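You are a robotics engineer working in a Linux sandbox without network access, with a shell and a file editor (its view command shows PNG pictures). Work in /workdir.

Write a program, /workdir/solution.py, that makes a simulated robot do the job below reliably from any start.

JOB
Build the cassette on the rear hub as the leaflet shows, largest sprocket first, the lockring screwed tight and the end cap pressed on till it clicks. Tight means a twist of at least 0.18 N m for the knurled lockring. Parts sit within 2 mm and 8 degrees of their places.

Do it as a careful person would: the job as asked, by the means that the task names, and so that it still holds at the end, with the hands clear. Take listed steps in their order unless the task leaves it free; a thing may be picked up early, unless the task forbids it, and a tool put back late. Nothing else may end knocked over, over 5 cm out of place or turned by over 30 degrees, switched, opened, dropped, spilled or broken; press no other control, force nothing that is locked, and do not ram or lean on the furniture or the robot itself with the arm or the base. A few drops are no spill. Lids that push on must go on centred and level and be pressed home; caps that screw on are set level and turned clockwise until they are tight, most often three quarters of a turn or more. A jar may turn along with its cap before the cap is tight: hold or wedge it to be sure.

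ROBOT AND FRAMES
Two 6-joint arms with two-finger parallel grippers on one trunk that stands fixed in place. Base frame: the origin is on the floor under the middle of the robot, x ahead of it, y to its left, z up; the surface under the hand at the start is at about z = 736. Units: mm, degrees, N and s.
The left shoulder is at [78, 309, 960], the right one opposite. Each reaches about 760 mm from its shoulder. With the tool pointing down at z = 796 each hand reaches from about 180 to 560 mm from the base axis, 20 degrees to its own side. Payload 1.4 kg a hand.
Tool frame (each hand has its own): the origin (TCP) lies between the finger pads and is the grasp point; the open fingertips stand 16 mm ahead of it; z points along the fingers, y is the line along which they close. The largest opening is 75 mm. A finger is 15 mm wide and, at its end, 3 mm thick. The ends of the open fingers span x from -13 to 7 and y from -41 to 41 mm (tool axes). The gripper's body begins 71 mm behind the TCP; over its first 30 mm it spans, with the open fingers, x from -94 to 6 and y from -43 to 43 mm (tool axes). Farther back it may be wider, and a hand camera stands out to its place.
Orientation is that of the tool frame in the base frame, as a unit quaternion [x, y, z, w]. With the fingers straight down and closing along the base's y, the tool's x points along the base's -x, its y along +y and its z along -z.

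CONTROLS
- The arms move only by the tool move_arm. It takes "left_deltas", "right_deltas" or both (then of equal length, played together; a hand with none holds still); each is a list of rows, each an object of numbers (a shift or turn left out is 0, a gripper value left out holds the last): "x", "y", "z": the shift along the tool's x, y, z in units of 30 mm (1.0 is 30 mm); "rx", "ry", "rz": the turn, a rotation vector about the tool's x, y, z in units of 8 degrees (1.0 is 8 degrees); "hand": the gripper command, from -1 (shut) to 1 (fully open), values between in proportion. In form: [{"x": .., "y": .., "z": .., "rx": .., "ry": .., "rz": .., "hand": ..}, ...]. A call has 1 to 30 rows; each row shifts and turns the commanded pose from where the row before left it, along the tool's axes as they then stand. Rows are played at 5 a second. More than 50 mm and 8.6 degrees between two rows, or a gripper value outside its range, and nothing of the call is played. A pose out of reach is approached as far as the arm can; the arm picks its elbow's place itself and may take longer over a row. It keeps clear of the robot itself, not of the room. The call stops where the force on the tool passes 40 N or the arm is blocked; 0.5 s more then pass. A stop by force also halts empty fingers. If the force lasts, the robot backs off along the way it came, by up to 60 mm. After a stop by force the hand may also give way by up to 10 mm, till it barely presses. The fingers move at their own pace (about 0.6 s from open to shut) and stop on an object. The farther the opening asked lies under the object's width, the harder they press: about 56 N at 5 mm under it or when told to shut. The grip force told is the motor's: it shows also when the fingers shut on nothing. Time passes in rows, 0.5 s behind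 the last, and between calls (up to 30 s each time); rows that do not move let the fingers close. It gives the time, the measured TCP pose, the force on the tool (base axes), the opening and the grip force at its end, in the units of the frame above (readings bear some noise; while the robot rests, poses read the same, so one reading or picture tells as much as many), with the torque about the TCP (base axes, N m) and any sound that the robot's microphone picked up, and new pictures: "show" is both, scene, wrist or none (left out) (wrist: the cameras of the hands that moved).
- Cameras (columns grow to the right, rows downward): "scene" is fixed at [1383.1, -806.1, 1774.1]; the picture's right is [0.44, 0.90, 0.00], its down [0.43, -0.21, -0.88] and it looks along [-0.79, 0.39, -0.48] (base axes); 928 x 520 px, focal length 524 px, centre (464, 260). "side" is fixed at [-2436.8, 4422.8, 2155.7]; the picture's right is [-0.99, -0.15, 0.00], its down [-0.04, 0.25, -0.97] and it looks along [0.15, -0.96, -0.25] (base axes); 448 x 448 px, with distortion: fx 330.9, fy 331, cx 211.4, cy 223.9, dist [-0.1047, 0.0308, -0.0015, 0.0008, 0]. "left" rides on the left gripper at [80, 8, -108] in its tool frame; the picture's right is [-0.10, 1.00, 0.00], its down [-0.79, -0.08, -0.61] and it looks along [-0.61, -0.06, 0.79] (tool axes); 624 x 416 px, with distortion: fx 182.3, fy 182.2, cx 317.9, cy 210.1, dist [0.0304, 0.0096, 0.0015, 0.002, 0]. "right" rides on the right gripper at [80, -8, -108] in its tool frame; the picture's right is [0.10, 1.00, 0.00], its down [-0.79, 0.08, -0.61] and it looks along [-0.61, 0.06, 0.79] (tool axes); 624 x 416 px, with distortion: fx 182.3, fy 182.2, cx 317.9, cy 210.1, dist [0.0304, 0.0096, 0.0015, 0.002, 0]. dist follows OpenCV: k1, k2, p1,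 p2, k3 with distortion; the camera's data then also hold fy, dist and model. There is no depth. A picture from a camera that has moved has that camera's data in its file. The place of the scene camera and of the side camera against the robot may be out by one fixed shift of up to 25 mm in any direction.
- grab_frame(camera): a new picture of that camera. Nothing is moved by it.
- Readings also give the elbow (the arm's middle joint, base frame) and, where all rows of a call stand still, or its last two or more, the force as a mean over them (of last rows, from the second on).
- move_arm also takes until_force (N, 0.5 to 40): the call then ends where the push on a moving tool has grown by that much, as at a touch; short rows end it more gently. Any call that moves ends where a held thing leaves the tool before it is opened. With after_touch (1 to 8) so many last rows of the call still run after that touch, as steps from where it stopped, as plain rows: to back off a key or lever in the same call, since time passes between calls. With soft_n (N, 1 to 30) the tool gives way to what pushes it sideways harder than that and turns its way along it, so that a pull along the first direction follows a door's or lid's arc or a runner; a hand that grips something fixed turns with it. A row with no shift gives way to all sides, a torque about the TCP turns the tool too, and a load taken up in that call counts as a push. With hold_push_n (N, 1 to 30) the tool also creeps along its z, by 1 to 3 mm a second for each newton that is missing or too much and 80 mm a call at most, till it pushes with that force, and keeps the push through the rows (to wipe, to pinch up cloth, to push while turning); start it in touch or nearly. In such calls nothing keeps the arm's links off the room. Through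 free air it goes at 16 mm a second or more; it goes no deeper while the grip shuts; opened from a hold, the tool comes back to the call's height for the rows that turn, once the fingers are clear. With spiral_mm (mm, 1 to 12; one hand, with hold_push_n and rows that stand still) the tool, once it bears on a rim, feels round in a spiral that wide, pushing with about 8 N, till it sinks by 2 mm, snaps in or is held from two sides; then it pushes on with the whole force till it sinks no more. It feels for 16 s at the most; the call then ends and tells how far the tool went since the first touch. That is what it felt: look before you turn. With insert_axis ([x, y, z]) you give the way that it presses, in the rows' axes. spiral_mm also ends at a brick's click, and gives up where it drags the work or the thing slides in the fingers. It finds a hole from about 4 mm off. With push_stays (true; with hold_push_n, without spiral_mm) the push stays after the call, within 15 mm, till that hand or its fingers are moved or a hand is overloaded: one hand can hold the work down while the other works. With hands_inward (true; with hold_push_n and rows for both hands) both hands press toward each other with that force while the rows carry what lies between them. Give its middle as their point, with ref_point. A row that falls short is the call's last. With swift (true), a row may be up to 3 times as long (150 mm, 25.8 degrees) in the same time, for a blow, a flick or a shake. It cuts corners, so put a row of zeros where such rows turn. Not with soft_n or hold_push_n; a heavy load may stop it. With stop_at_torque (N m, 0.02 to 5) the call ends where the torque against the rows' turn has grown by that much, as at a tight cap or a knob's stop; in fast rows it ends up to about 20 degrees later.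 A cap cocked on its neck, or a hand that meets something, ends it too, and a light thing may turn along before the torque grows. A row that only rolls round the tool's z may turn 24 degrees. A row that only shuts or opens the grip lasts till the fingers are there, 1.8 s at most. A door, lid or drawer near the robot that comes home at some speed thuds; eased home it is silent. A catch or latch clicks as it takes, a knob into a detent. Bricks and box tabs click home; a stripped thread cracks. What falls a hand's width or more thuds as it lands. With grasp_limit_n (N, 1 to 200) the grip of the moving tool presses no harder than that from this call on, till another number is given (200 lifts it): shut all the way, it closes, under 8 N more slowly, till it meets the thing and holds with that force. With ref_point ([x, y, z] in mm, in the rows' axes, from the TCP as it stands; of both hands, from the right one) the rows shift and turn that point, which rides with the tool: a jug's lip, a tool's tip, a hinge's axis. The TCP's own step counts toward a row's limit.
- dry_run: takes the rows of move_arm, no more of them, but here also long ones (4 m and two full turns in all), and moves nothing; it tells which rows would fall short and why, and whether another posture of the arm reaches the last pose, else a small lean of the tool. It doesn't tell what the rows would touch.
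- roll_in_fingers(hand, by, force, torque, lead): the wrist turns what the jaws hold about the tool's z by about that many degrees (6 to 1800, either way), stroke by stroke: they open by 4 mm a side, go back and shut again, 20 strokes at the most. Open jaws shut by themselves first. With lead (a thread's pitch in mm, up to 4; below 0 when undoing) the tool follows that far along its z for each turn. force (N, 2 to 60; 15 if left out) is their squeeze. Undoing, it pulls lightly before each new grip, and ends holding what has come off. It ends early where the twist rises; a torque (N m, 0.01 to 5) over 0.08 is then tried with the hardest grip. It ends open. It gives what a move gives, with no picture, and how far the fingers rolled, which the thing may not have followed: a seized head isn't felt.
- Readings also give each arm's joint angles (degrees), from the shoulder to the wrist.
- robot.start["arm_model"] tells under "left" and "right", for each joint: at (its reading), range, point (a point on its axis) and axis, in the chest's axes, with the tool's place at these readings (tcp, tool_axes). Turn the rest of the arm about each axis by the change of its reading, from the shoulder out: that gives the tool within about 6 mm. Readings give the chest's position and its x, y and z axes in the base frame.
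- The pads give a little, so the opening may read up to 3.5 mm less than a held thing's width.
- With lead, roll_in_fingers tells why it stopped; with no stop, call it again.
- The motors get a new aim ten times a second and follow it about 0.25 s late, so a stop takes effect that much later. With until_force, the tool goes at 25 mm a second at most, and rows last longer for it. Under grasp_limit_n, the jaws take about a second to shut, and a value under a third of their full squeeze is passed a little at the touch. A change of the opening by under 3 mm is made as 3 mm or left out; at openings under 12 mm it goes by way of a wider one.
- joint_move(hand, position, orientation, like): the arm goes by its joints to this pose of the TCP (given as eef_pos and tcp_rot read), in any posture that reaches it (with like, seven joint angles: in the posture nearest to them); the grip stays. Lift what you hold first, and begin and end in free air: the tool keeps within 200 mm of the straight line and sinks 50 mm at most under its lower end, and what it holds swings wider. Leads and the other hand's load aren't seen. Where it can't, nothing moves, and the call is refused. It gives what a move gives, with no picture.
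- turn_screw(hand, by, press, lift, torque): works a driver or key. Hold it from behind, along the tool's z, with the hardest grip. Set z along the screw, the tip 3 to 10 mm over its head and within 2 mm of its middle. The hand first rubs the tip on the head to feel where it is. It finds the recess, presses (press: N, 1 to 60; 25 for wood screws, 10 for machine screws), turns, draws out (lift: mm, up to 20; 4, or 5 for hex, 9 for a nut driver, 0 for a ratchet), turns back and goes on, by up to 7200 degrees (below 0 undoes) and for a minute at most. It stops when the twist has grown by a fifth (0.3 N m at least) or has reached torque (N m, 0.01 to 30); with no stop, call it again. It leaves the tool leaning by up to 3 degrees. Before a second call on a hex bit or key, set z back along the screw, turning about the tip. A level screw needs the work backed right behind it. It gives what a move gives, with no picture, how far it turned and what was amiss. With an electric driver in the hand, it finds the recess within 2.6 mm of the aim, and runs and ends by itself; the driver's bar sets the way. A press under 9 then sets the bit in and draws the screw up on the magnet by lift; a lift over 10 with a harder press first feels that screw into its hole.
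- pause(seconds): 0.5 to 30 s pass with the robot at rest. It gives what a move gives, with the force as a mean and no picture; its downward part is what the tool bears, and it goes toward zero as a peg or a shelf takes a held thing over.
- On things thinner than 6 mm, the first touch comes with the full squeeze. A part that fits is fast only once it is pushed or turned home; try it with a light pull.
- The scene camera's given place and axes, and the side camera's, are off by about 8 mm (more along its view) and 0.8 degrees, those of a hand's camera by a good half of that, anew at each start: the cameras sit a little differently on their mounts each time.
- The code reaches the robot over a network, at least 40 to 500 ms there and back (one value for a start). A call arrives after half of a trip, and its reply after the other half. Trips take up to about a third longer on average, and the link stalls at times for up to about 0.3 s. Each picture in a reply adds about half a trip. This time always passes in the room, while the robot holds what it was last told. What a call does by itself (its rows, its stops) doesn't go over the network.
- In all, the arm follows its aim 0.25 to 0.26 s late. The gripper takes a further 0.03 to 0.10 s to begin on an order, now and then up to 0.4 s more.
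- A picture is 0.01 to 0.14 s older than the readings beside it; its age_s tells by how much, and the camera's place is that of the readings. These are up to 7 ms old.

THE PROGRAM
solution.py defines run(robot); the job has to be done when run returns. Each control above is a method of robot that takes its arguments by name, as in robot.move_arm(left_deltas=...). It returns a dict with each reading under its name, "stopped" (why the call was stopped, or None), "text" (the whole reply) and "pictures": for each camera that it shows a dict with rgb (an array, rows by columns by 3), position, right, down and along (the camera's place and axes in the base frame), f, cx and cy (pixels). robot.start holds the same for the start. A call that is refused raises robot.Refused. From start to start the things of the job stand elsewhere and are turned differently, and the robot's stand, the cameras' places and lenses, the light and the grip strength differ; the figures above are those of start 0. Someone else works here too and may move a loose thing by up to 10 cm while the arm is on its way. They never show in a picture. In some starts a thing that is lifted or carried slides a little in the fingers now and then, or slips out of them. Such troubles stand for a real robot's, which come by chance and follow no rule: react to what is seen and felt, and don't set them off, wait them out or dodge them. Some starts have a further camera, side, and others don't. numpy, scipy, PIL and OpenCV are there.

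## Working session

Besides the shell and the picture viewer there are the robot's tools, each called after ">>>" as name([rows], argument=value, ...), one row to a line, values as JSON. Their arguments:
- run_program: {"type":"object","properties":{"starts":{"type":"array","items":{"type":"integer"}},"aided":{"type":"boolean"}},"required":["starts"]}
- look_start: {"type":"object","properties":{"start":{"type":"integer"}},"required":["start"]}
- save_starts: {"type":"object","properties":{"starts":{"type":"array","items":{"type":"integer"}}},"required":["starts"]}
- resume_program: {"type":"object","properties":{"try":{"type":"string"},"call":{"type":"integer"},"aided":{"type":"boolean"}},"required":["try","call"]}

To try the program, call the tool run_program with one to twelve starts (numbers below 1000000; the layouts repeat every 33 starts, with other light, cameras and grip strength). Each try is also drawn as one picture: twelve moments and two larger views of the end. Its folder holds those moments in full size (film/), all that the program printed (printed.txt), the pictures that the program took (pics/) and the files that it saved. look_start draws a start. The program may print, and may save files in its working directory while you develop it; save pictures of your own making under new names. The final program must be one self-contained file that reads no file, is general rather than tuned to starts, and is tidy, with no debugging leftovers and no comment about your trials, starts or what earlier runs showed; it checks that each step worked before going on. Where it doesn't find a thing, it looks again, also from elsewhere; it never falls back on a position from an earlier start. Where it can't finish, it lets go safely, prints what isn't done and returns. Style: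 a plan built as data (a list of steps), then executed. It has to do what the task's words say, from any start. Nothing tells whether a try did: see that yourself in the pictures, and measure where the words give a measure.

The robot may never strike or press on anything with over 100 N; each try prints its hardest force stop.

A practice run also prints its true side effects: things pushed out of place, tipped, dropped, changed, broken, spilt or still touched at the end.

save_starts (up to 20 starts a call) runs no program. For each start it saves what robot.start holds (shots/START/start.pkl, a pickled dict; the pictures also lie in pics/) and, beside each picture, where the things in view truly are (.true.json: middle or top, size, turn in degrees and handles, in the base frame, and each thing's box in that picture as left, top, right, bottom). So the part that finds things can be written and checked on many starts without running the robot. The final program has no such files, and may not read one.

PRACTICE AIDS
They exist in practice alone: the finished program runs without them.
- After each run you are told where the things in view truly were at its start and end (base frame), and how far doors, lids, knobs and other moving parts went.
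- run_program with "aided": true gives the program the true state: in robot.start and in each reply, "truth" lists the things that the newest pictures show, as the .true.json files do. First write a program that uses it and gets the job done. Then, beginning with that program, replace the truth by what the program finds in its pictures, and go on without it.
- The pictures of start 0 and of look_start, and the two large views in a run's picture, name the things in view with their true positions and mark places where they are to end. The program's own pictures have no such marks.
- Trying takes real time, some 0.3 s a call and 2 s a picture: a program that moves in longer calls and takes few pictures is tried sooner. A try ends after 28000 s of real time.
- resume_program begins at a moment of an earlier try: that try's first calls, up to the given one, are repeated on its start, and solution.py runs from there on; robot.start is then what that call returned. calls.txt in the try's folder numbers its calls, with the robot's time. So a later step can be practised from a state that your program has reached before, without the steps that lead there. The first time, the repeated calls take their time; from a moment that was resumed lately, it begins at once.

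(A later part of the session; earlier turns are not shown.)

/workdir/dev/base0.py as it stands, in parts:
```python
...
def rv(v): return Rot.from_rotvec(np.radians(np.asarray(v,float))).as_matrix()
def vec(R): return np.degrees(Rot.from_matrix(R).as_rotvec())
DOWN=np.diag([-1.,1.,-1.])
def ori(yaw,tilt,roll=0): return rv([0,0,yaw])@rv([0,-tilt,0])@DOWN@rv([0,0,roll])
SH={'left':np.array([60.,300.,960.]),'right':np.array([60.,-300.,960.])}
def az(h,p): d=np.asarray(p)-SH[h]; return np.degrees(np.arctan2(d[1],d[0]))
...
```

>>> run_program(starts=[5], aided=true)

```text
start 5: the program ran to its end; ended at 50 s after 41 calls; force stops 1, the hardest at 50 N; side effects: none; picture: runs/004_start5/film.png
truly, at the start (base frame, mm): thick spacer middle [405.0, -112.0, 770.0], turned -86.0 degrees; seventeen tooth sprocket middle [474.0, 379.0, 768.0], turned -55.0 degrees; thin spacer middle [305.0, -38.0, 769.0], turned -86.0 degrees; sixteen tooth sprocket middle [283.0, 366.0, 768.0], turned -78.0 degrees; thin spacer middle [310.0, -118.0, 769.0], turned -86.0 degrees; fifteen tooth sprocket middle [385.0, 283.0, 768.0], turned -101.0 degrees; thin spacer middle [316.0, -198.0, 769.0], turned -86.0 degrees; fourteen tooth sprocket middle [295.0, 187.0, 768.0], turned -124.0 degrees; thin spacer middle [410.0, -191.0, 769.0], turned -86.0 degrees; thirteen tooth sprocket middle [486.0, 199.0, 768.0], turned -147.0 degrees; thin spacer middle [505.0, -185.0, 769.0], turned -86.0 degrees; twelve tooth sprocket middle [379.0, 373.0, 768.0], turned -170.0 degrees; thin spacer middle [500.0, -105.0, 769.0], turned -86.0 degrees; eleven tooth sprocket middle [289.0, 276.0, 768.0], turned 167.0 degrees; knurled lockring middle [400.0, -32.0, 770.0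], turned 4.0 degrees; axle end cap middle [495.0, -25.0, 770.0], turned 4.0 degrees
truly, at the end (base frame, mm): thick spacer middle [405.0, -112.0, 770.0], turned -86.0 degrees; seventeen tooth sprocket middle [474.0, 379.0, 768.0], turned -55.0 degrees; thin spacer middle [305.0, -38.0, 769.0], turned -86.0 degrees; sixteen tooth sprocket middle [283.0, 366.0, 768.0], turned -78.0 degrees; thin spacer middle [310.0, -118.0, 769.0], turned -86.0 degrees; fifteen tooth sprocket middle [385.0, 283.0, 768.0], turned -101.0 degrees; thin spacer middle [316.0, -198.0, 769.0], turned -86.0 degrees; fourteen tooth sprocket middle [295.0, 187.0, 768.0], turned -124.0 degrees; thin spacer middle [410.0, -192.0, 769.0], turned -86.0 degrees; thirteen tooth sprocket middle [486.0, 199.0, 768.0], turned -147.0 degrees; thin spacer middle [505.0, -185.0, 769.0], turned -86.0 degrees; twelve tooth sprocket middle [379.0, 373.0, 768.0], turned -170.0 degrees; thin spacer middle [500.0, -105.0, 769.0], turned -86.0 degrees; eleven tooth sprocket middle [289.0, 276.0, 768.0], turned 167.0 degrees; knurled lockring middle [400.0, -32.0, 770.0], turned 4.0 degrees; axle end cap middle [495.0, -26.0, 770.0], turned 4.0 degrees
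7 6.37 1.8 ] [-0.57 -0.92  0.62] F [0.7, -0.5, -2.0] [0.0, -0.03, 0.0] gap 75.0 0.1 q [31.5, 37.3, 0.0, 57.4, 64.3, 89.9, -0.2] None
 left t 25.4 cmd [295. 187. 968.] err [ 0.6  4.  -0.9] [-0.7  -1.02  0.97] F [3.5, -2.3, 2.2] [-0.03, -0.02, 0.06] gap 75.0 0.0 q [24.7, 5.8, 0.0, 101.2, 71.8, 89.8, 0.0] None
 left t 27.6 cmd [331.05 169.67 813.  ] err [-7.45  3.33 35.4 ] [-2.63  0.83  0.14] F [-1.1, 2.6, 5.3] [-0.5, -0.33, -0.01] gap 75.0 0.1 q [24.4, 20.4, 0.0, 111.3, 47.8, 87.3, -1.2] stopped in row 6 (left hand): the force on the tool passed its limit at 50 N (the readings are from after the stop); the commanded pose is now the measured one
 left t 30.0 cmd [407.65 132.83 813.  ] err [-17.45  12.67  29.7 ] [ 0.08  3.06 -0.09] F [-1.6, 2.7, 1.6] [-0.34, -0.37, -0.14] gap 74.7 0.0 q [24.3, 11.1, 0.0, 129.0, 7.7, 88.2, -0.5] None
 left t 32.2 cmd [331.05 169.67 868.  ] err [-5.45  4.63 35.2 ] [-2.5  -0.14  0.5 ] F [-2.8, 0.6, -0.7] [-0.01, -0.06, 0.01] gap 75.0 0.1 q [24.2, 15.6, 0.0, 104.4, 59.0, 87.8, -1.0] None
 left t 34.5 cmd [283. 366. 968.] err [-5.9 10.9 27.1] [-1.85 -0.04  0.65] F [-0.7, -1.1, -0.4] [0.03, -0.04, 0.06] gap 75.0 0.1 q [-20.2, 1.1, 0.0, 100.2, 79.4, 88.2, -3.1] None
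 left t 36.4 cmd [321.36 377.35 813.  ] err [-6.36  3.05 28.2 ] [-1.88  0.19  0.08] F [0.3, 0.4, 1.5] [-0.02, 0.03, -0.07] gap 75.0 0.1 q [-18.3, 17.4, 0.0, 117.7, 45.7, 88.2, -1.8] None
 left t 38.7 cmd [402.86 401.47 813.  ] err [-8.76  5.53 24.8 ] [-2.18  0.49 -0.27] F [3.9, 1.0, -1.3] [0.0, 0.03, -0.01] gap 75.0 0.1 q [-19.0, 8.3, 0.0, 134.7, 3.2, 86.9, -1.3] None
 left t 40.9 cmd [321.36 377.35 868.  ] err [-5.96  6.05 26.6 ] [-2.33  0.13  0.53] F [-2.2, -1.7, -0.8] [-0.01, -0.04, 0.02] gap 75.0 0.0 q [-19.1, 12.7, 0.0, 110.4, 57.7, 87.8, -2.1] None
 left t 42.9 cmd [385. 283. 968.] err [-6.8 10.6 29.8] [-2.18 -0.06  0.82] F [-5.0, 0.8, -1.4] [0.01, -0.05, 0.05] gap 75.0 0.0 q [0.2, 20.3, 0.0, 76.5, 83.1, 87.8, -2.0] None
 left t 44.8 cmd [424.95 280.91 813.  ] err [-5.85  4.59 33.2 ] [-2.18  0.06  0.01] F [-0.2, -0.1, 1.3] [0.03, 0.04, -0.04] gap 75.0 0.1 q [1.5, 34.2, 0.0, 91.0, 54.8, 87.7, -1.5] None
 left t 47.1 cmd [509.83 276.47 813.  ] err [-6.73  5.63 29.6 ] [-1.99  0.61  0.2 ] F [4.4, -0.1, -1.1] [0.01, 0.01, 0.02] gap 75.0 0.1 q [1.4, 24.7, 0.0, 111.2, 9.6, 87.5, -0.1] None
 left t 49.4 cmd [424.95 280.91 868.  ] err [-5.85  5.79 30.4 ] [-2.18 -0.29  0.59] F [-4.5, -1.1, -1.4] [-0.03, 0.01, 0.01] gap 75.0 0.0 q [1.2, 30.6, 0.0, 84.2, 64.9, 87.8, -1.2] None
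```

```bash
cd /workdir && ls -R runs/004_start5 | head -70 && cut -c1-330 runs/004_start5/printed.txt | head -42; head -5 runs/004_start5/calls.txt | cut -c1-200
```

```text
runs/004_start5:
calls.txt
film
film.png
log.pkl
pics
printed.txt
solution.py

runs/004_start5/film:
00_0s.png
01_8s.png
02_13s.png
03_13s.png
04_19s.png
05_25s.png
06_32s.png
07_39s.png
08_45s.png
09_45s.png
10_50s.png
11_50s.png

runs/004_start5/pics:
000_left.json
000_left.png
000_right.json
000_right.png
000_scene.json
000_scene.png
000_side.json
000_side.png
005_left.json
005_left.png
008_left.json
008_left.png
010_left.json
010_left.png
014_left.json
014_left.png
016_left.json
016_left.png
020_left.json
020_left.png
022_left.json
022_left.png
024_left.json
024_left.png
029_left.json
029_left.png
031_left.json
031_left.png
036_left.json
036_left.png
039_left.json
039_left.png
044_left.json
044_left.png
046_left.json
046_left.png
048_scene.json
048_scene.png
/workdir/runs/004_start5 True
dict_keys(['stopped', 'text', 'time', 'left_eef_pos', 'left_tcp_rot', 'left_ft_force', 'left_moment', 'left_finger_gap', 'left_grip_force', 'left_joint angles', 'left_elbow', 'right_eef_pos', 'right_tcp_rot', 'right_ft_force', 'right_moment', 'right_finger_gap', 'right_grip_force', 'right_joint angles', 'right_elbow', 'chest pos
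 left t 1.7 cmd [ 330.  200. 1040.] err [-0.2  1.2 -0.2] [0.58 0.27 0.45] F [2.3, -1.3, 2.7] [0.02, 0.01, 0.05] gap 75.0 0.0 q [20.4, -3.8, 0.0, 94.4, 69.9, 90.7, 0.7] None
time: 1.7
left_eef_pos: [329.8, 201.2, 1039.8]
left_tcp_rot: [0.168, 0.971, -0.025, 0.168]
left_ft_force: [2.3, -1.3, 2.7]
left_moment: [0.02, 0.01, 0.05]
left_finger_gap: 75.0
left_grip_force: 0.0
left_joint angles: [20.4, -3.8, 0.0, 94.4, 69.9, 90.7, 0.7]
left_elbow: [62.1, 298.9, 1223.0]
right_eef_pos: [270.3, -445.3, 1003.9]
right_tcp_rot: [0.003, 1.0, -0.004, -0.001]
right_ft_force: [0.6, -0.2, 0.3]
right_moment: [0.0, 0.04, 0.06]
right_finger_gap: 75.0
right_grip_force: 0.1
right_joint angles: [-29.5, 4.6, 0.0, 94.4, 80.9, 90.4, -29.2]
right_elbow: [96.0, -320.0, 1223.0]
left joints allow a turn about the tool's z of: [120.0, -120.0]
chest position: [-0.2, -0.0, 959.9]
chest axes: [[1.0, 0.0, 0.0], [0.0, 1.0, 0.0], [0.0, 0.0, 1.0]]
head pan, tilt: [7.2, 62.2]
dict_keys(['stopped', 'text', 'time', 'left_eef_pos', 'left_tcp_rot', 'left_ft_force', 'left_moment', 'left_finger_gap', 'left_grip_force', 'left_joint angles', 'left_elbow', 'right_eef_pos', 'right_tcp_rot', 'right_ft_force', 'right_moment', 'right_finger_gap', 'right_grip_force', 'right_joint angles', 'right_elbow', "left join
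 left t 2.6 cmd [ 330.  200. 1040.] err [-0.2  1.2 -0.2] [0.58 0.27 0.45] F [3.1, -1.0, 2.8] [-0.01, 0.05, 0.03] gap 75.0 0.1 q [20.4, -3.8, 0.0, 94.4, 69.9, 90.8, 0.7] None
 left t 3.6 cmd [ 330.  200. 1040.] err [-0.2  1.2 -0.2] [0.58 0.27 0.45] F [2.0, -1.2, 1.6] [0.07, 0.03, -0.01] gap 75.0 0.1 q [20.4, -3.8, 0.0, 94.4, 69.9, 90.8, 0.7] None
 left t 4.5 cmd [ 330.  200. 1040.] err [-0.2  1.2 -0.2] [0.58 0.27 0.45] F [2.5, -1.3, 1.4] [0.01, 0.01, 0.03] gap 75.0 0.1 q [20.4, -3.8, 0.0, 94.4, 69.9, 90.8, 0.7] None
dict_keys(['stopped', 'text', 'taken', 'truth', 'pictures']) taken [{'name': 'thick spacer', 'centre': [405.0, -112.0, 770.0], 'size': [41.0, 41.0, 4.0], 'yaw': -86.0, 'tilt': 0, 'foot_top_z': [767.0, 772.0]}, {'name': 'seventeen tooth sprocket', 'centre': [474.0, 379.0, 768.0], 'size': [72.0, 72.0, 2.0], 'yaw': -55.0, 'tilt': 0
 left t 7.6 cmd [560. 190. 930.] err [-1.3  0.5  2.1] [-0.02  0.08 -0.26] F [2.5, -1.3, 1.0] [-0.01, 0.08, -0.05] gap 75.0 0.0 q [14.8, 25.0, 0.0, 93.6, 17.4, 100.3, 10.5] None
 left t 9.4 cmd [600. 120. 990.] err [1.1 0.8 2.3] [-0.38 -0.25  0.28] F [-7.1, 1.4, -1.6] [-0.02, -0.04, 0.04] gap 75.0 0.2 q [18.0, 32.2, 0.0, 72.5, 24.9, 88.6, -0.9] None
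 left t 11.6 cmd [ 450.  200. 1040.] err [ 2.   0.5 -1.4] [-0.26 -0.18  0.09] F [4.4, -1.4, 2.6] [-0.01, 0.0, 0.04] gap 75.0 0.1 q [13.9, 22.8, 0.0, 63.5, 73.6, 87.8, -5.5] None
 left t 13.4 cmd [402.1  83.2 968. ] err [8.4 1.9 2.7] [-1.78 -2.83  0.17] F [-6.0, 5.3, -2.8] [-0.15, -0.22, -0.03] gap 75.0 0.0 q [31.6, 41.5, 0.0, 49.6, 85.6, 90.0, -0.6] None
 left t 15.4 cmd [402.1  83.2 968. ] err [0.7 6.4 1.1] [-0.3  -0.53  0.61] F [3.7, -1.8, 0.5] [0.06, 0.04, 0.01] gap 75.0 0.0 q [31.5, 10.1, 0.0, 98.6, 40.7, 90.0, -0.2] None
 left t 17.4 cmd [402.1  83.2 968. ] err [5.3 2.8 2.6] [-1.65 -2.39  0.32] F [-5.7, 4.0, -3.0] [-0.12, -0.15, -0.05] gap 75.0 0.1 q [31.7, 41.0, 0.0, 50.5, 85.6, 89.9, -0.3] None
 left t 18.6 cmd [402.1  83.2 908. ] err [1.7 7.1 0.4] [-0.55 -0.67  0.68] F [3.1, -1.5, 1.4] [0.04, 0.07, 0.03] gap 75.0 0.1 q [31.3, 40.4, 0.0, 66.0, 72.7, 89.9, -0.3] None
 left t 20.0 cmd [431.66  64.46 893.  ] err [1.84 6.74 2.5 ] [-0.56 -0.68  0.5 ] F [4.0, -2.0, 0.7] [0.03, 0.01, 0.03] gap 75.0 0.0 q [31.5, 44.6, 0.0, 61.3, 68.3, 89.9, -0.3] None
 left t 21.4 cmd [461.23  45.73 893.  ] err [1.97 6.87 3.3 ] [-0.42 -0.89  0.61] F [-5.0, 2.6, -1.3] [0.02, 0.07, -0.03] gap 75.0 0.1 q [31.6, 46.1, 0.0, 58.3, 62.7, 90.1, -0.2] None
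 left t 23.1 cmd [461.23  45.73 968.  ] err [3.07 6.37 1.8 ] [-0.57 -0.92  0.62] F [0.7, -0.5, -2.0] [0.0, -0.03, 0.0] gap 75.0 0.1 q [31.5, 37.3, 0.0, 57.4, 64.3, 89.9, -0.2] None
 left t 25.4 cmd [295. 187. 968.] err [ 0.6  4.  -0.9] [-0.7  -1.02  0.97] F [3.5, -2.3, 2.2] [-0.03, -0.02, 0.06] gap 75.0 0.0 q [24.7, 5.8, 0.0, 101.2, 71.8, 89.8, 0.0] None
 left t 27.6 cmd [331.05 169.67 813.  ] err [-7.45  3.33 35.4 ] [-2.63  0.83  0.14] F [-1.1, 2.6, 5.3] [-0.5, -0.33, -0.01] gap 75.0 0.1 q [24.4, 20.4, 0.0, 111.3, 47.8, 87.3, -1.2] stopped in row 6 (left hand): the force on the tool passed its limit at 50 N (the readings are from after the stop); the commanded pose is now the m
 left t 30.0 cmd [407.65 132.83 813.  ] err [-17.45  12.67  29.7 ] [ 0.08  3.06 -0.09] F [-1.6, 2.7, 1.6] [-0.34, -0.37, -0.14] gap 74.7 0.0 q [24.3, 11.1, 0.0, 129.0, 7.7, 88.2, -0.5] None
1 1.7 s move_arm
2 2.6 s move_arm
3 3.6 s move_arm
4 4.5 s move_arm
5 4.7 s grab_frame
```

View /workdir/runs/004_start5/film.png

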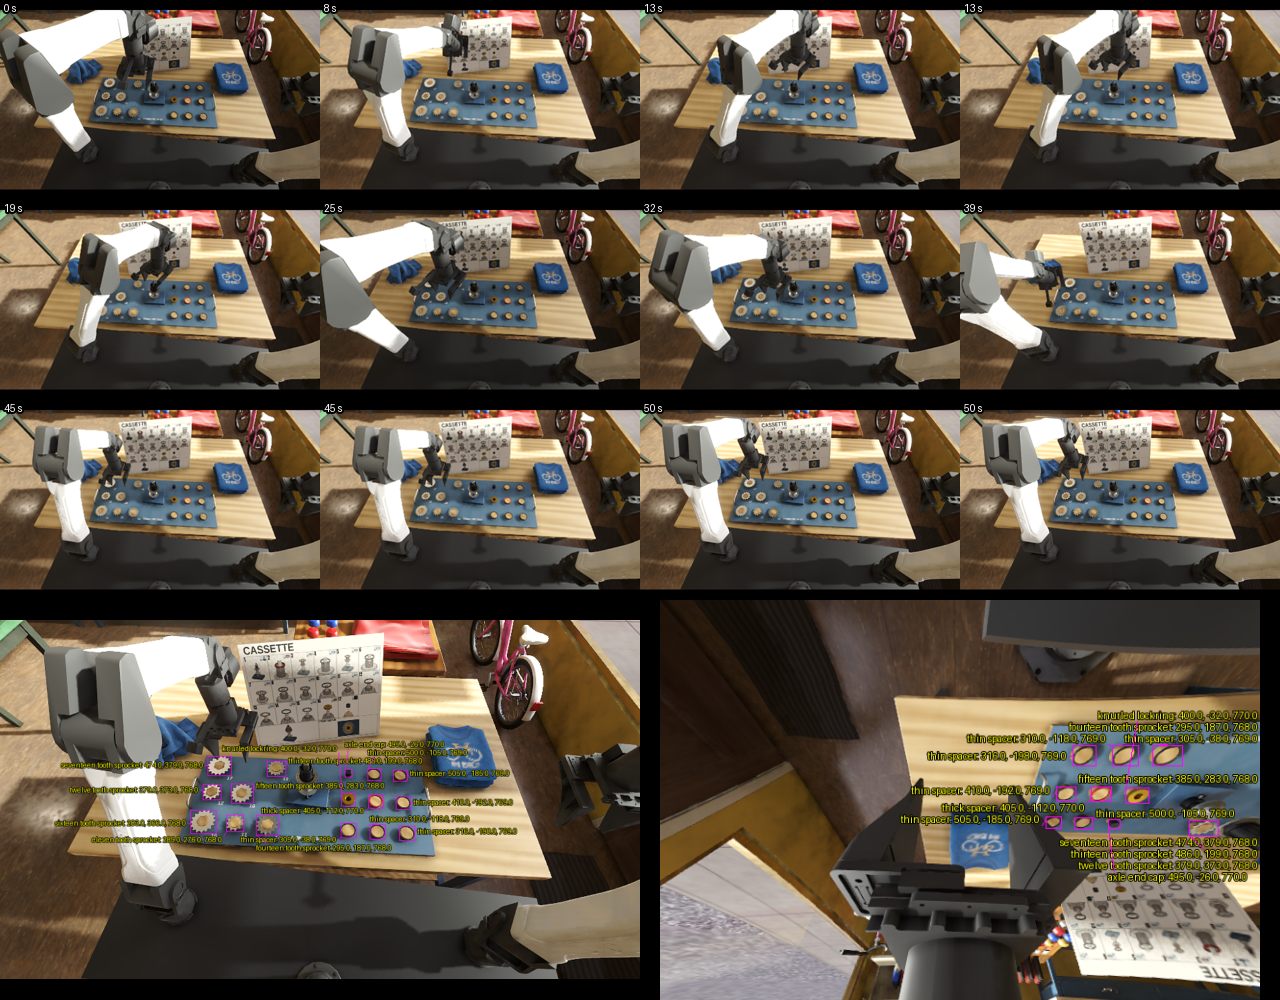

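```bash
cd /workdir && cat > dev/mont.py <<'E'
import sys
from PIL import Image, ImageDraw
# mont.py out cols scale [crop l,t,r,b (after the half turn)] files...
out,cols,scale=sys.argv[1],int(sys.argv[2]),float(sys.argv[3]); files=sys.argv[4:]; crop=None; ims=[]
for f in files:
    if f.count(',')==3: crop=tuple(int(x) for x in f.split(',')); continue
    im=Image.open(f).convert('RGB')
    if im.size==(624,416): im=im.rotate(180)
    if crop: im=im.crop(crop)
    im=im.resize((int(im.width*scale),int(im.height*scale)),Image.BICUBIC)
    ImageDraw.Draw(im).text((3,3),f.split('/')[-1],fill=(255,255,0)); ims.append(im)
w=max(i.width for i in ims);h=max(i.height for i in ims)
W=Image.new('RGB',(w*cols,h*((len(ims)+cols-1)//cols)))
for i,im in enumerate(ims): W.paste(im,((i%cols)*w,(i//cols)*h))
W.save(out)
E
P=runs/004_start5/pics; python3 dev/mont.py v/a.png 3 1 $P/0{05,08,10,14,16,20,22,24,36}_left.png
```

```text
(no output)
```

View /workdir/v/a.png

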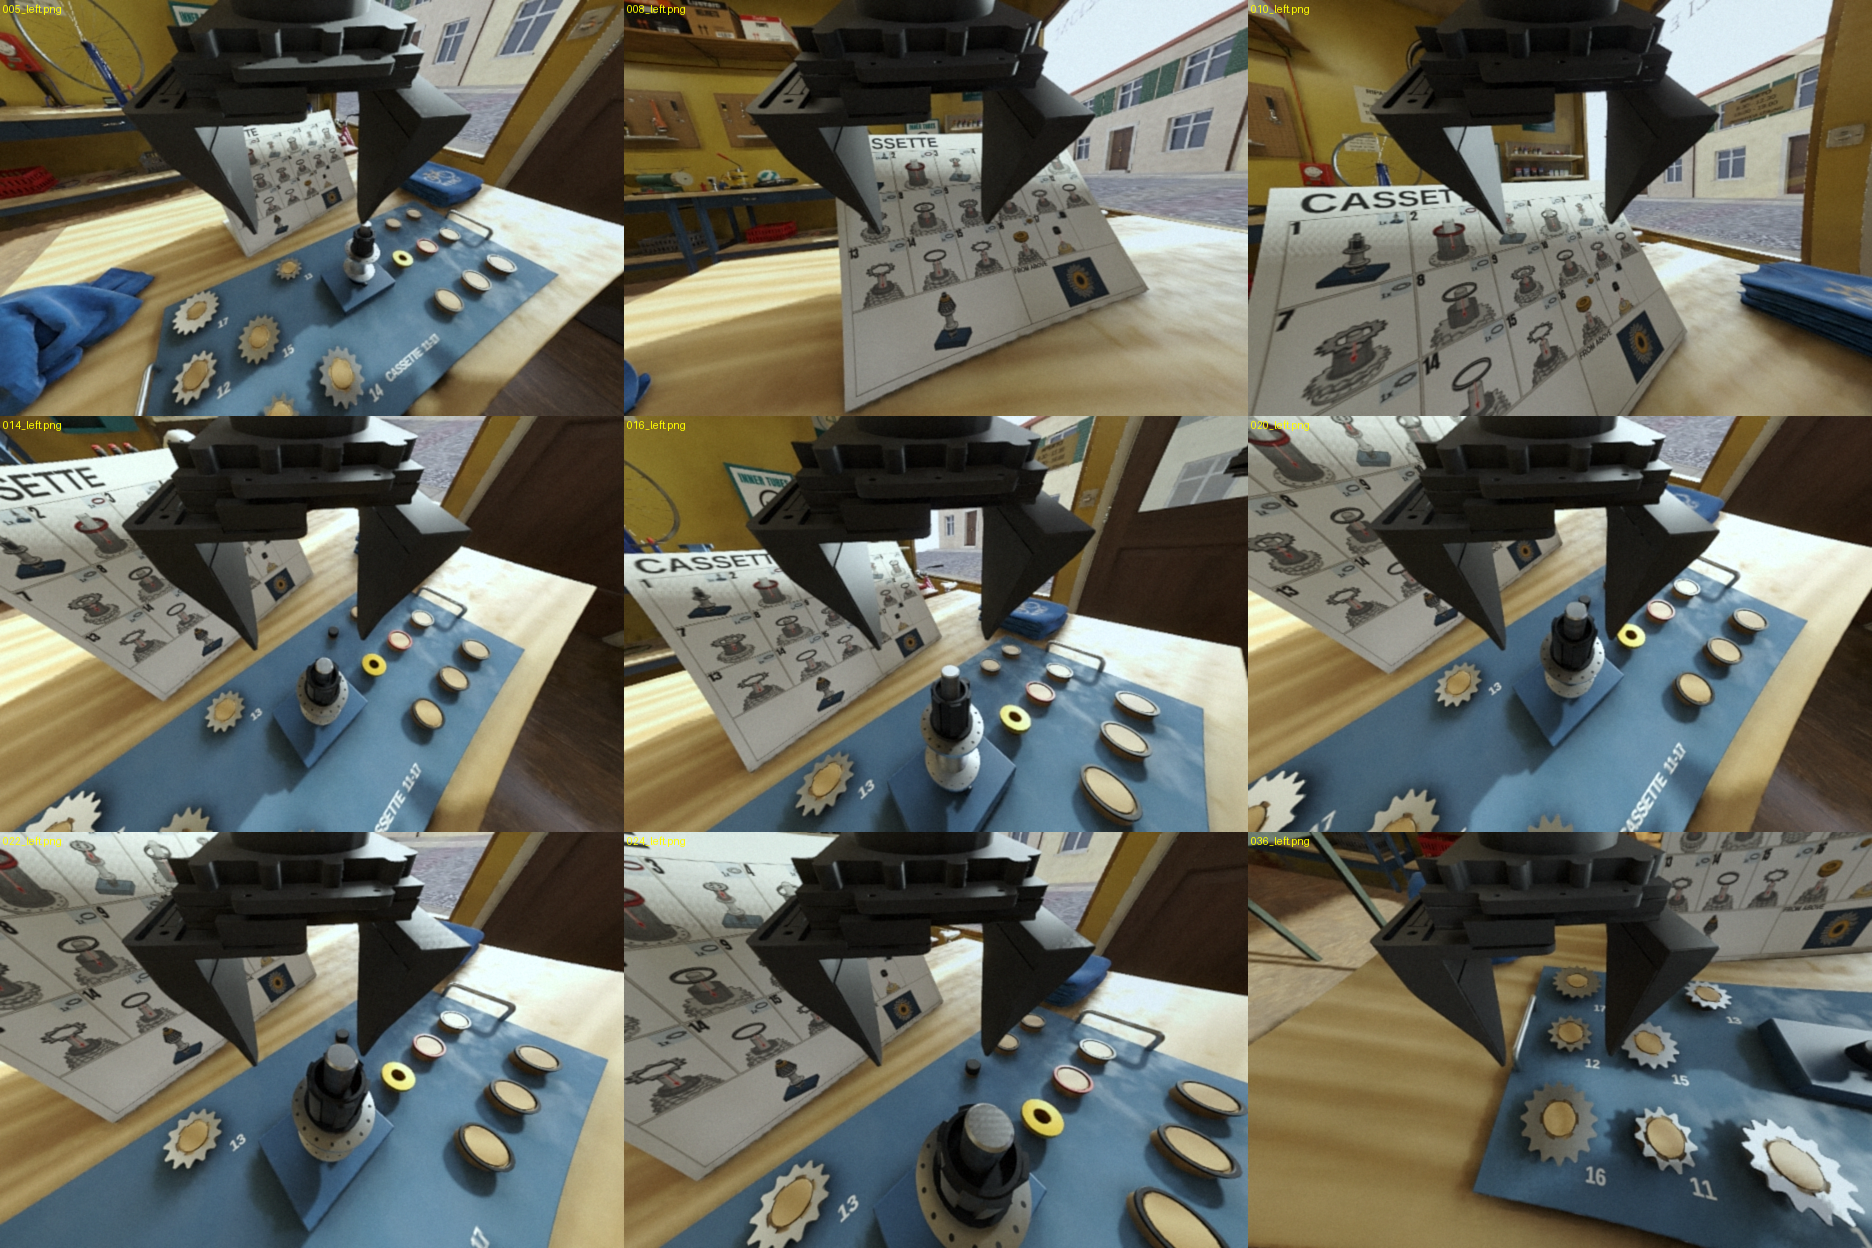

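```bash
cd /workdir && P=runs/004_start5/pics; python3 - <<'E'
import cv2,numpy as np
P='/workdir/runs/004_start5/pics/'
def c(n,x,y,r,g=1):
    im=cv2.imread(P+n+'_left.png')[::-1,::-1]
    im=cv2.copyMakeBorder(im,100,100,100,100,0)
    im=im[y+100-r:y+100+r,x+100-r:x+100+r]
    im=cv2.resize(im,(600,600),interpolation=cv2.INTER_CUBIC)
    return (255*(im/255.)**g).astype(np.uint8)
cv2.imwrite('/workdir/v/a.png',np.vstack([np.hstack([c('016',326,305,65,.55),c('022',336,268,65,.55),c('024',355,340,80,.55)]),np.hstack([c('036',310,290,45),c('036',418,305,45),c('036',555,335,68)])]))
E
python3 dev/mont.py v/b.png 3 1 $P/0{29,31,39,44,46}_left.png
```

```text
(no output)
```

View /workdir/v/a.png

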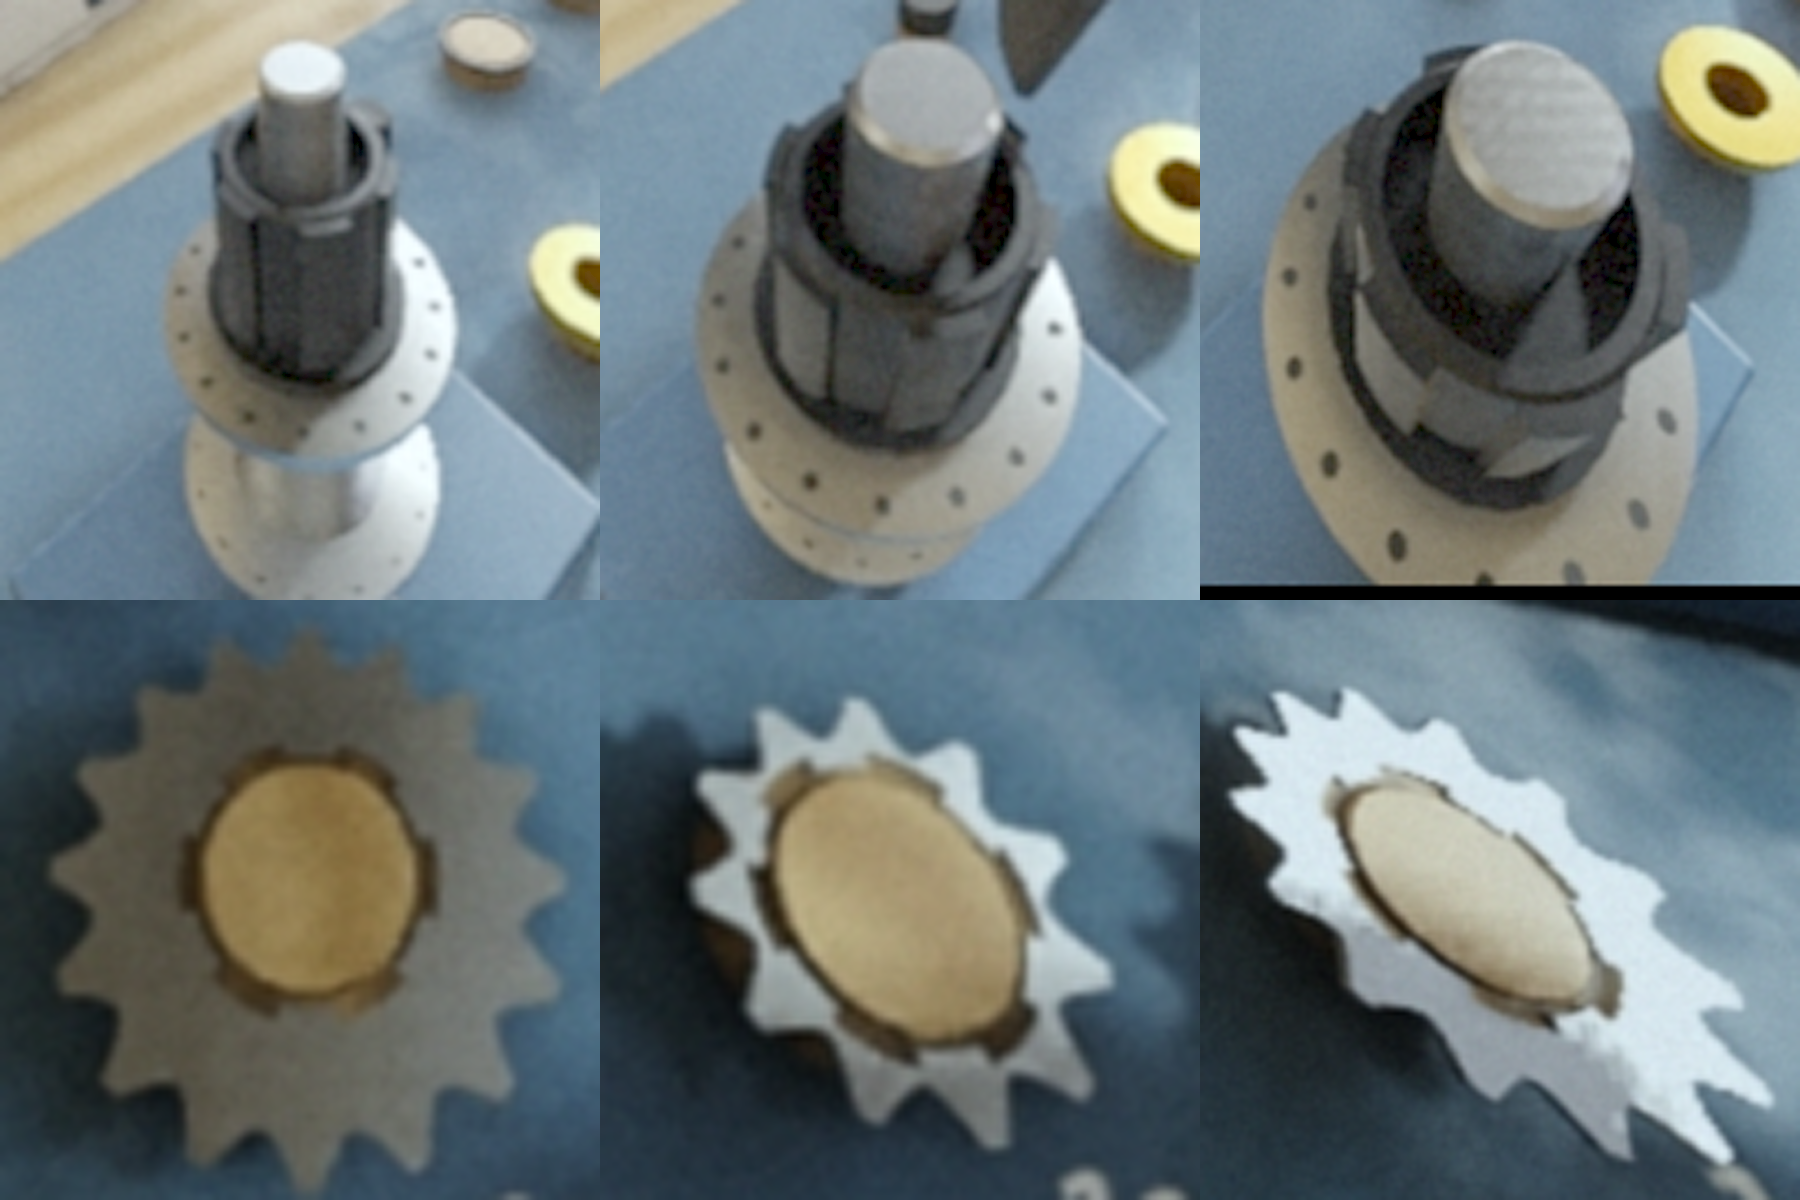

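```bash
cd /workdir && python3 - <<'E'
import pickle
L=pickle.load(open('runs/004_start5/log.pkl','rb'))
seen=set()
for e in L:
    print(e['tag'],len(e['truth']),[(t['centre'],t['yaw'],t['foot_top_z']) for t in e['truth'] if t['name'].startswith('freehub')])
    for t in e['truth']:
        if t['name'] not in seen and 'sprock' not in t['name'] and 'spacer' not in t['name']:
            seen.add(t['name']); print('    ',t)
E
cat > dev/kin.py <<'E'
import numpy as np, json
from base0 import *
# own joint convention: all about +z / +y / +x / +z at the reference posture
PT=np.array([[0,0,0],[20,0,0],[20,0,264],[265,0,324],[304.5,0,250],[265,0,214.7]],float)
AX=np.array([[0,0,1],[0,1,0],[0,1,0],[0,1,0],[-1,0,0],[0,0,-1]],float)
TCP=np.array([221,0,83.7]); Q0=np.array([0,0,90,90,90,0.])
LO=np.array([-148,-88,2,-88,2,-118.]);HI=np.array([148,118,175,88,178,118.])
SG={'right':np.ones(6),'left':np.array([-1,1,1,1,-1,-1.])}
def rod(a,t):
    K=np.array([[0,-a[2],a[1]],[a[2],0,-a[0]],[-a[1],a[0],0]]); return np.eye(3)+np.sin(t)*K+(1-np.cos(t))*K@K
def fk(h,q,jac=False):
    R=np.eye(3);t=SH[h].copy();ps=[];ax=[]
    for i in range(6):
        a=AX[i]*SG[h][i]; ps.append(R@PT[i]+t); ax.append(R@a)
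        r=rod(a,np.radians(q[i]-Q0[i])); t=t+R@(PT[i]-r@PT[i]); R=R@r
    p=R@TCP+t
    if not jac: return p,R@DOWN
    ax=np.array(ax);J=np.vstack([np.cross(ax,p-np.array(ps)).T*np.pi/180,ax.T])
    return p,R@DOWN,J
def ik(h,p,R,q=None):
    q=np.array([SG[h][0]*az(h,p),35,70,45,90,0.]) if q is None else np.array(q,float)
    for i in range(60):
        p1,R1,J=fk(h,q,True); e=np.r_[p-p1,vec(R@R1.T)]
        if np.abs(e).max()<1e-3: return q
        W=np.array([1,1,1,4,4,4.]);Jw=J*W[:,None]
        d=np.linalg.solve(Jw.T@Jw+0.01*np.eye(6),Jw.T@(e*W)); q=q+d*min(1,15/np.abs(d).max()); q[2]=max(q[2],15)
    return None
def jq(L,h): return np.delete(np.array(L[h+'_joint angles'],float),2)
PARTS={'thick':(-10,-195),'17':(92,290),'16':(-100,290),'15':(-4,200),'14':(-100,110),'13':(92,110),'12':(-4,290),'11':(-100,200),'lock':(-10,-115),'cap':(85,-115),'s1':(-105,-115),'s2':(-105,-195),'s3':(-105,-275),'s4':(-10,-275),'s5':(85,-275),'s6':(85,-195)}
NM={'thick':'thick','seven':'17','sixte':'16','fifte':'15','fourt':'14','thirt':'13','twelv':'12','eleve':'11','knurl':'lock','axle ':'cap'}
def board(s):
    T=json.load(open(f'/workdir/shots/{s%33}/pics/000_scene.true.json'))['things']
    a=np.array([PARTS[NM[t['name'][:5]]] for t in T if t['name'][:5] in NM],float);b=np.array([t['centre'][:2] for t in T if t['name'][:5] in NM])
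    ac=a-a.mean(0);bc=b-b.mean(0); y=np.degrees(np.arctan2((ac[:,0]*bc[:,1]-ac[:,1]*bc[:,0]).sum(),(ac*bc).sum()))
    R=rv([0,0,y]); o=b.mean(0)-R[:2,:2]@a.mean(0)
    off={'thick':2.25,'thin ':1.5,'seven':0.9,'knurl':2.6,'axle ':2.9}
    z=np.mean([np.mean([t['centre'][2]-off[k] for t in T if t['name'][:5]==k]) for k in off])-12
    return np.r_[o,z],R,y
E
cat > dev/reach.py <<'E'
from kin import *
def mint(h,p,roll=0):
    for t in range(0,65,3):
        q=ik(h,p,ori(az(h,p)+roll,t))
        if q is not None and q[2]>32 and (q>LO+3).all() and (q<HI-4).all(): return t
    return 99
for s in range(33):
    o,R,y=board(s); top=o+[0,0,175]
    P=lambda n:o+R@np.r_[PARTS[n],25]
    print(s,o,'hub r L/R %.0f %.0f'%tuple(np.linalg.norm((o-SH[h])[:2]) for h in SH),'tilt',mint('left',top),mint('right',top),'| L',[mint('left',P(n)) for n in('17','13','15','lock','cap')],'R',[mint('right',P(n)) for n in ('s5','s6','cap','lock','14')])
E
cd dev && python3 reach.py
```

```text
over 16 []
     {'name': 'knurled lockring', 'centre': [400.0, -32.0, 770.0], 'size': [39.0, 39.0, 13.0], 'yaw': 4.0, 'tilt': 0, 'foot_top_z': [763.0, 776.0]}
     {'name': 'axle end cap', 'centre': [495.0, -25.0, 770.0], 'size': [21.0, 21.0, 14.0], 'yaw': 4.0, 'tilt': 0, 'foot_top_z': [763.0, 777.0]}
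leaf 16 []
leaf 16 []
hub 16 []
hub 16 []
hub 16 []
hub 16 []
hub 16 []
14 16 []
14 16 []
16 16 []
16 16 []
15 16 []
15 16 []
 16 []
0 [502.09  -6.45 747.57] hub r L/R 538 531 tilt 24 21 | L [18, 24, 0, 27, 48] R [9, 12, 18, 0, 15]
1 [492.76  30.22 760.17] hub r L/R 510 544 tilt 18 27 | L [18, 21, 0, 21, 39] R [3, 9, 18, 0, 21]
2 [436.96  93.83 743.37] hub r L/R 430 545 tilt 0 24 | L [0, 0, 0, 6, 21] R [9, 12, 18, 0, 18]
3 [441.01 127.55 748.17] hub r L/R 418 573 tilt 0 30 | L [0, 0, 0, 0, 18] R [12, 15, 24, 3, 27]
4 [505.41 -78.54 751.77] hub r L/R 585 497 tilt 33 15 | L [24, 33, 6, 42, 63] R [6, 9, 12, 0, 3]
5 [402.14  83.54 755.37] hub r L/R 405 514 tilt 0 18 | L [0, 0, 0, 0, 15] R [0, 0, 9, 0, 15]
6 [421.88 149.06 746.97] hub r L/R 392 577 tilt 0 33 | L [0, 0, 0, 0, 12] R [9, 15, 24, 3, 30]
7 [407.14  73.89 756.37] hub r L/R 414 510 tilt 0 18 | L [0, 0, 0, 3, 18] R [0, 0, 9, 0, 15]
8 [508.21  17.85 748.17] hub r L/R 530 549 tilt 21 27 | L [18, 21, 0, 27, 45] R [12, 15, 21, 0, 18]
9 [481.31  92.62 753.37] hub r L/R 470 576 tilt 9 33 | L [3, 9, 0, 12, 30] R [18, 21, 27, 6, 24]
10 [489.92  73.04 748.97] hub r L/R 486 569 tilt 12 30 | L [15, 15, 0, 15, 33] R [9, 15, 21, 3, 27]
11 [474.06  54.04 754.37] hub r L/R 482 545 tilt 12 27 | L [12, 12, 0, 15, 33] R [3, 9, 18, 0, 21]
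12 [436.1  152.48 753.17] hub r L/R 404 588 tilt 0 36 | L [0, 0, 0, 0, 15] R [12, 18, 27, 6, 33]
13 [ 504.1  -107.31  752.57] hub r L/R 603 484 tilt 39 12 | L [24, 36, 6, 48, 99] R [9, 9, 12, 0, 0]
14 [480.98  71.72 747.37] hub r L/R 479 562 tilt 9 30 | L [15, 15, 0, 12, 30] R [3, 9, 18, 0, 27]
15 [495.76 126.58 758.57] hub r L/R 469 610 tilt 9 39 | L [9, 9, 0, 12, 30] R [24, 27, 36, 15, 33]
16 [475.55  43.88 749.57] hub r L/R 488 539 tilt 12 24 | L [0, 9, 0, 21, 36] R [15, 18, 21, 0, 15]
17 [491.33  51.68 755.37] hub r L/R 498 557 tilt 15 27 | L [15, 15, 0, 18, 36] R [9, 15, 21, 0, 24]
18 [489.14  29.76 761.57] hub r L/R 507 541 tilt 18 27 | L [18, 21, 0, 21, 39] R [3, 9, 15, 0, 21]
19 [470.53  29.7  753.77] hub r L/R 492 527 tilt 15 21 | L [3, 12, 0, 21, 36] R [9, 12, 18, 0, 12]
20 [462.94  28.35 751.17] hub r L/R 486 520 tilt 12 21 | L [0, 9, 0, 18, 36] R [9, 12, 15, 0, 12]
21 [428.45 -56.65 748.37] hub r L/R 513 442 tilt 18 3 | L [3, 15, 0, 24, 42] R [0, 0, 0, 0, 0]
22 [437.24  51.44 755.17] hub r L/R 452 516 tilt 6 18 | L [0, 0, 0, 12, 27] R [6, 9, 15, 0, 12]
23 [409.99  72.32 753.37] hub r L/R 418 511 tilt 0 18 | L [0, 0, 0, 3, 18] R [0, 3, 9, 0, 15]
24 [525.35  16.77 761.37] hub r L/R 545 563 tilt 27 30 | L [24, 27, 3, 30, 48] R [12, 18, 24, 3, 24]
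25 [492.67   4.64 744.97] hub r L/R 524 529 tilt 21 21 | L [15, 21, 0, 24, 45] R [6, 9, 15, 0, 15]
26 [394.07  82.72 744.17] hub r L/R 399 508 tilt 0 18 | L [0, 0, 0, 0, 15] R [0, 0, 9, 0, 15]
27 [394.42  47.12 757.17] hub r L/R 419 482 tilt 0 12 | L [0, 0, 0, 6, 21] R [0, 0, 3, 0, 9]
28 [484.62 -80.14 759.37] hub r L/R 570 478 tilt 33 12 | L [18, 27, 0, 39, 60] R [3, 6, 9, 0, 0]
29 [475.05  66.94 742.57] hub r L/R 476 554 tilt 9 27 | L [12, 12, 0, 12, 30] R [3, 9, 18, 0, 24]
30 [509.56 -67.86 761.57] hub r L/R 581 506 tilt 33 18 | L [21, 30, 3, 42, 63] R [12, 12, 15, 0, 6]
31 [476.04  52.75 759.57] hub r L/R 484 545 tilt 12 27 | L [12, 15, 0, 15, 33] R [3, 9, 18, 0, 21]
32 [476.   -23.   757.37] hub r L/R 527 500 tilt 21 15 | L [9, 18, 0, 30, 45] R [6, 9, 12, 0, 6]
```

```bash
cd /workdir && python3 - <<'E'
import cv2,numpy as np
for s in range(33):
    o=[]
    for h in('left','right'):
        g=cv2.imread(f'shots/{s}/pics/000_{h}.png',0).astype(np.float32)
        def gm(g): return np.hypot(cv2.Sobel(g,-1,1,0),cv2.Sobel(g,-1,0,1))
        a=gm(g);b=gm(cv2.GaussianBlur(g,(0,0),2))
        m=a>np.percentile(a,99)
        p=g[370:410,290:350]
        o.append('sharp %.2f noise %.1f mean %.0f'%((a[m]/b[m].clip(1)).mean(),(p-cv2.GaussianBlur(p,(0,0),2)).std(),g.mean()))
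    print(s,*o,sep=' | ')
E
```

```text
0 | sharp 3.16 noise 1.3 mean 106 | sharp 2.13 noise 0.7 mean 125
1 | sharp 3.06 noise 3.6 mean 95 | sharp 2.12 noise 1.3 mean 97
2 | sharp 3.40 noise 2.1 mean 137 | sharp 2.94 noise 5.6 mean 104
3 | sharp 2.69 noise 1.1 mean 124 | sharp 3.33 noise 1.3 mean 112
4 | sharp 2.64 noise 1.2 mean 106 | sharp 3.81 noise 3.0 mean 107
5 | sharp 2.70 noise 3.9 mean 99 | sharp 3.89 noise 2.0 mean 94
6 | sharp 2.93 noise 1.1 mean 114 | sharp 4.45 noise 1.2 mean 108
7 | sharp 2.01 noise 2.2 mean 102 | sharp 3.35 noise 3.7 mean 111
8 | sharp 3.59 noise 1.5 mean 105 | sharp 4.35 noise 5.5 mean 83
9 | sharp 3.03 noise 2.2 mean 108 | sharp 3.06 noise 1.5 mean 93
10 | sharp 3.25 noise 1.5 mean 95 | sharp 2.44 noise 2.2 mean 99
11 | sharp 2.90 noise 1.5 mean 99 | sharp 4.06 noise 1.5 mean 86
12 | sharp 4.78 noise 2.5 mean 121 | sharp 2.38 noise 1.4 mean 132
13 | sharp 3.76 noise 1.4 mean 132 | sharp 2.53 noise 2.6 mean 128
14 | sharp 3.29 noise 1.6 mean 107 | sharp 3.04 noise 2.9 mean 89
15 | sharp 2.95 noise 5.2 mean 95 | sharp 2.86 noise 1.9 mean 96
16 | sharp 2.80 noise 1.7 mean 88 | sharp 4.16 noise 1.6 mean 99
17 | sharp 3.01 noise 5.4 mean 115 | sharp 3.92 noise 1.6 mean 118
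18 | sharp 2.21 noise 3.7 mean 96 | sharp 3.00 noise 3.7 mean 116
19 | sharp 2.54 noise 2.2 mean 90 | sharp 2.72 noise 1.5 mean 112
20 | sharp 2.50 noise 1.3 mean 110 | sharp 2.25 noise 0.9 mean 101
21 | sharp 3.79 noise 2.0 mean 125 | sharp 3.17 noise 1.6 mean 112
22 | sharp 2.59 noise 2.3 mean 117 | sharp 2.71 noise 0.7 mean 97
23 | sharp 3.95 noise 2.8 mean 106 | sharp 2.07 noise 1.1 mean 140
24 | sharp 2.38 noise 1.9 mean 105 | sharp 3.69 noise 5.9 mean 101
25 | sharp 3.64 noise 9.1 mean 104 | sharp 3.90 noise 1.1 mean 103
26 | sharp 3.31 noise 5.4 mean 112 | sharp 2.81 noise 7.6 mean 112
27 | sharp 2.60 noise 2.0 mean 132 | sharp 3.32 noise 2.5 mean 128
28 | sharp 3.02 noise 2.4 mean 116 | sharp 2.06 noise 1.7 mean 121
29 | sharp 2.43 noise 2.2 mean 118 | sharp 2.15 noise 1.4 mean 114
30 | sharp 4.48 noise 8.1 mean 113 | sharp 2.34 noise 1.4 mean 108
31 | sharp 3.94 noise 2.4 mean 108 | sharp 4.05 noise 1.0 mean 90
32 | sharp 2.28 noise 3.2 mean 102 | sharp 2.76 noise 3.3 mean 107
```

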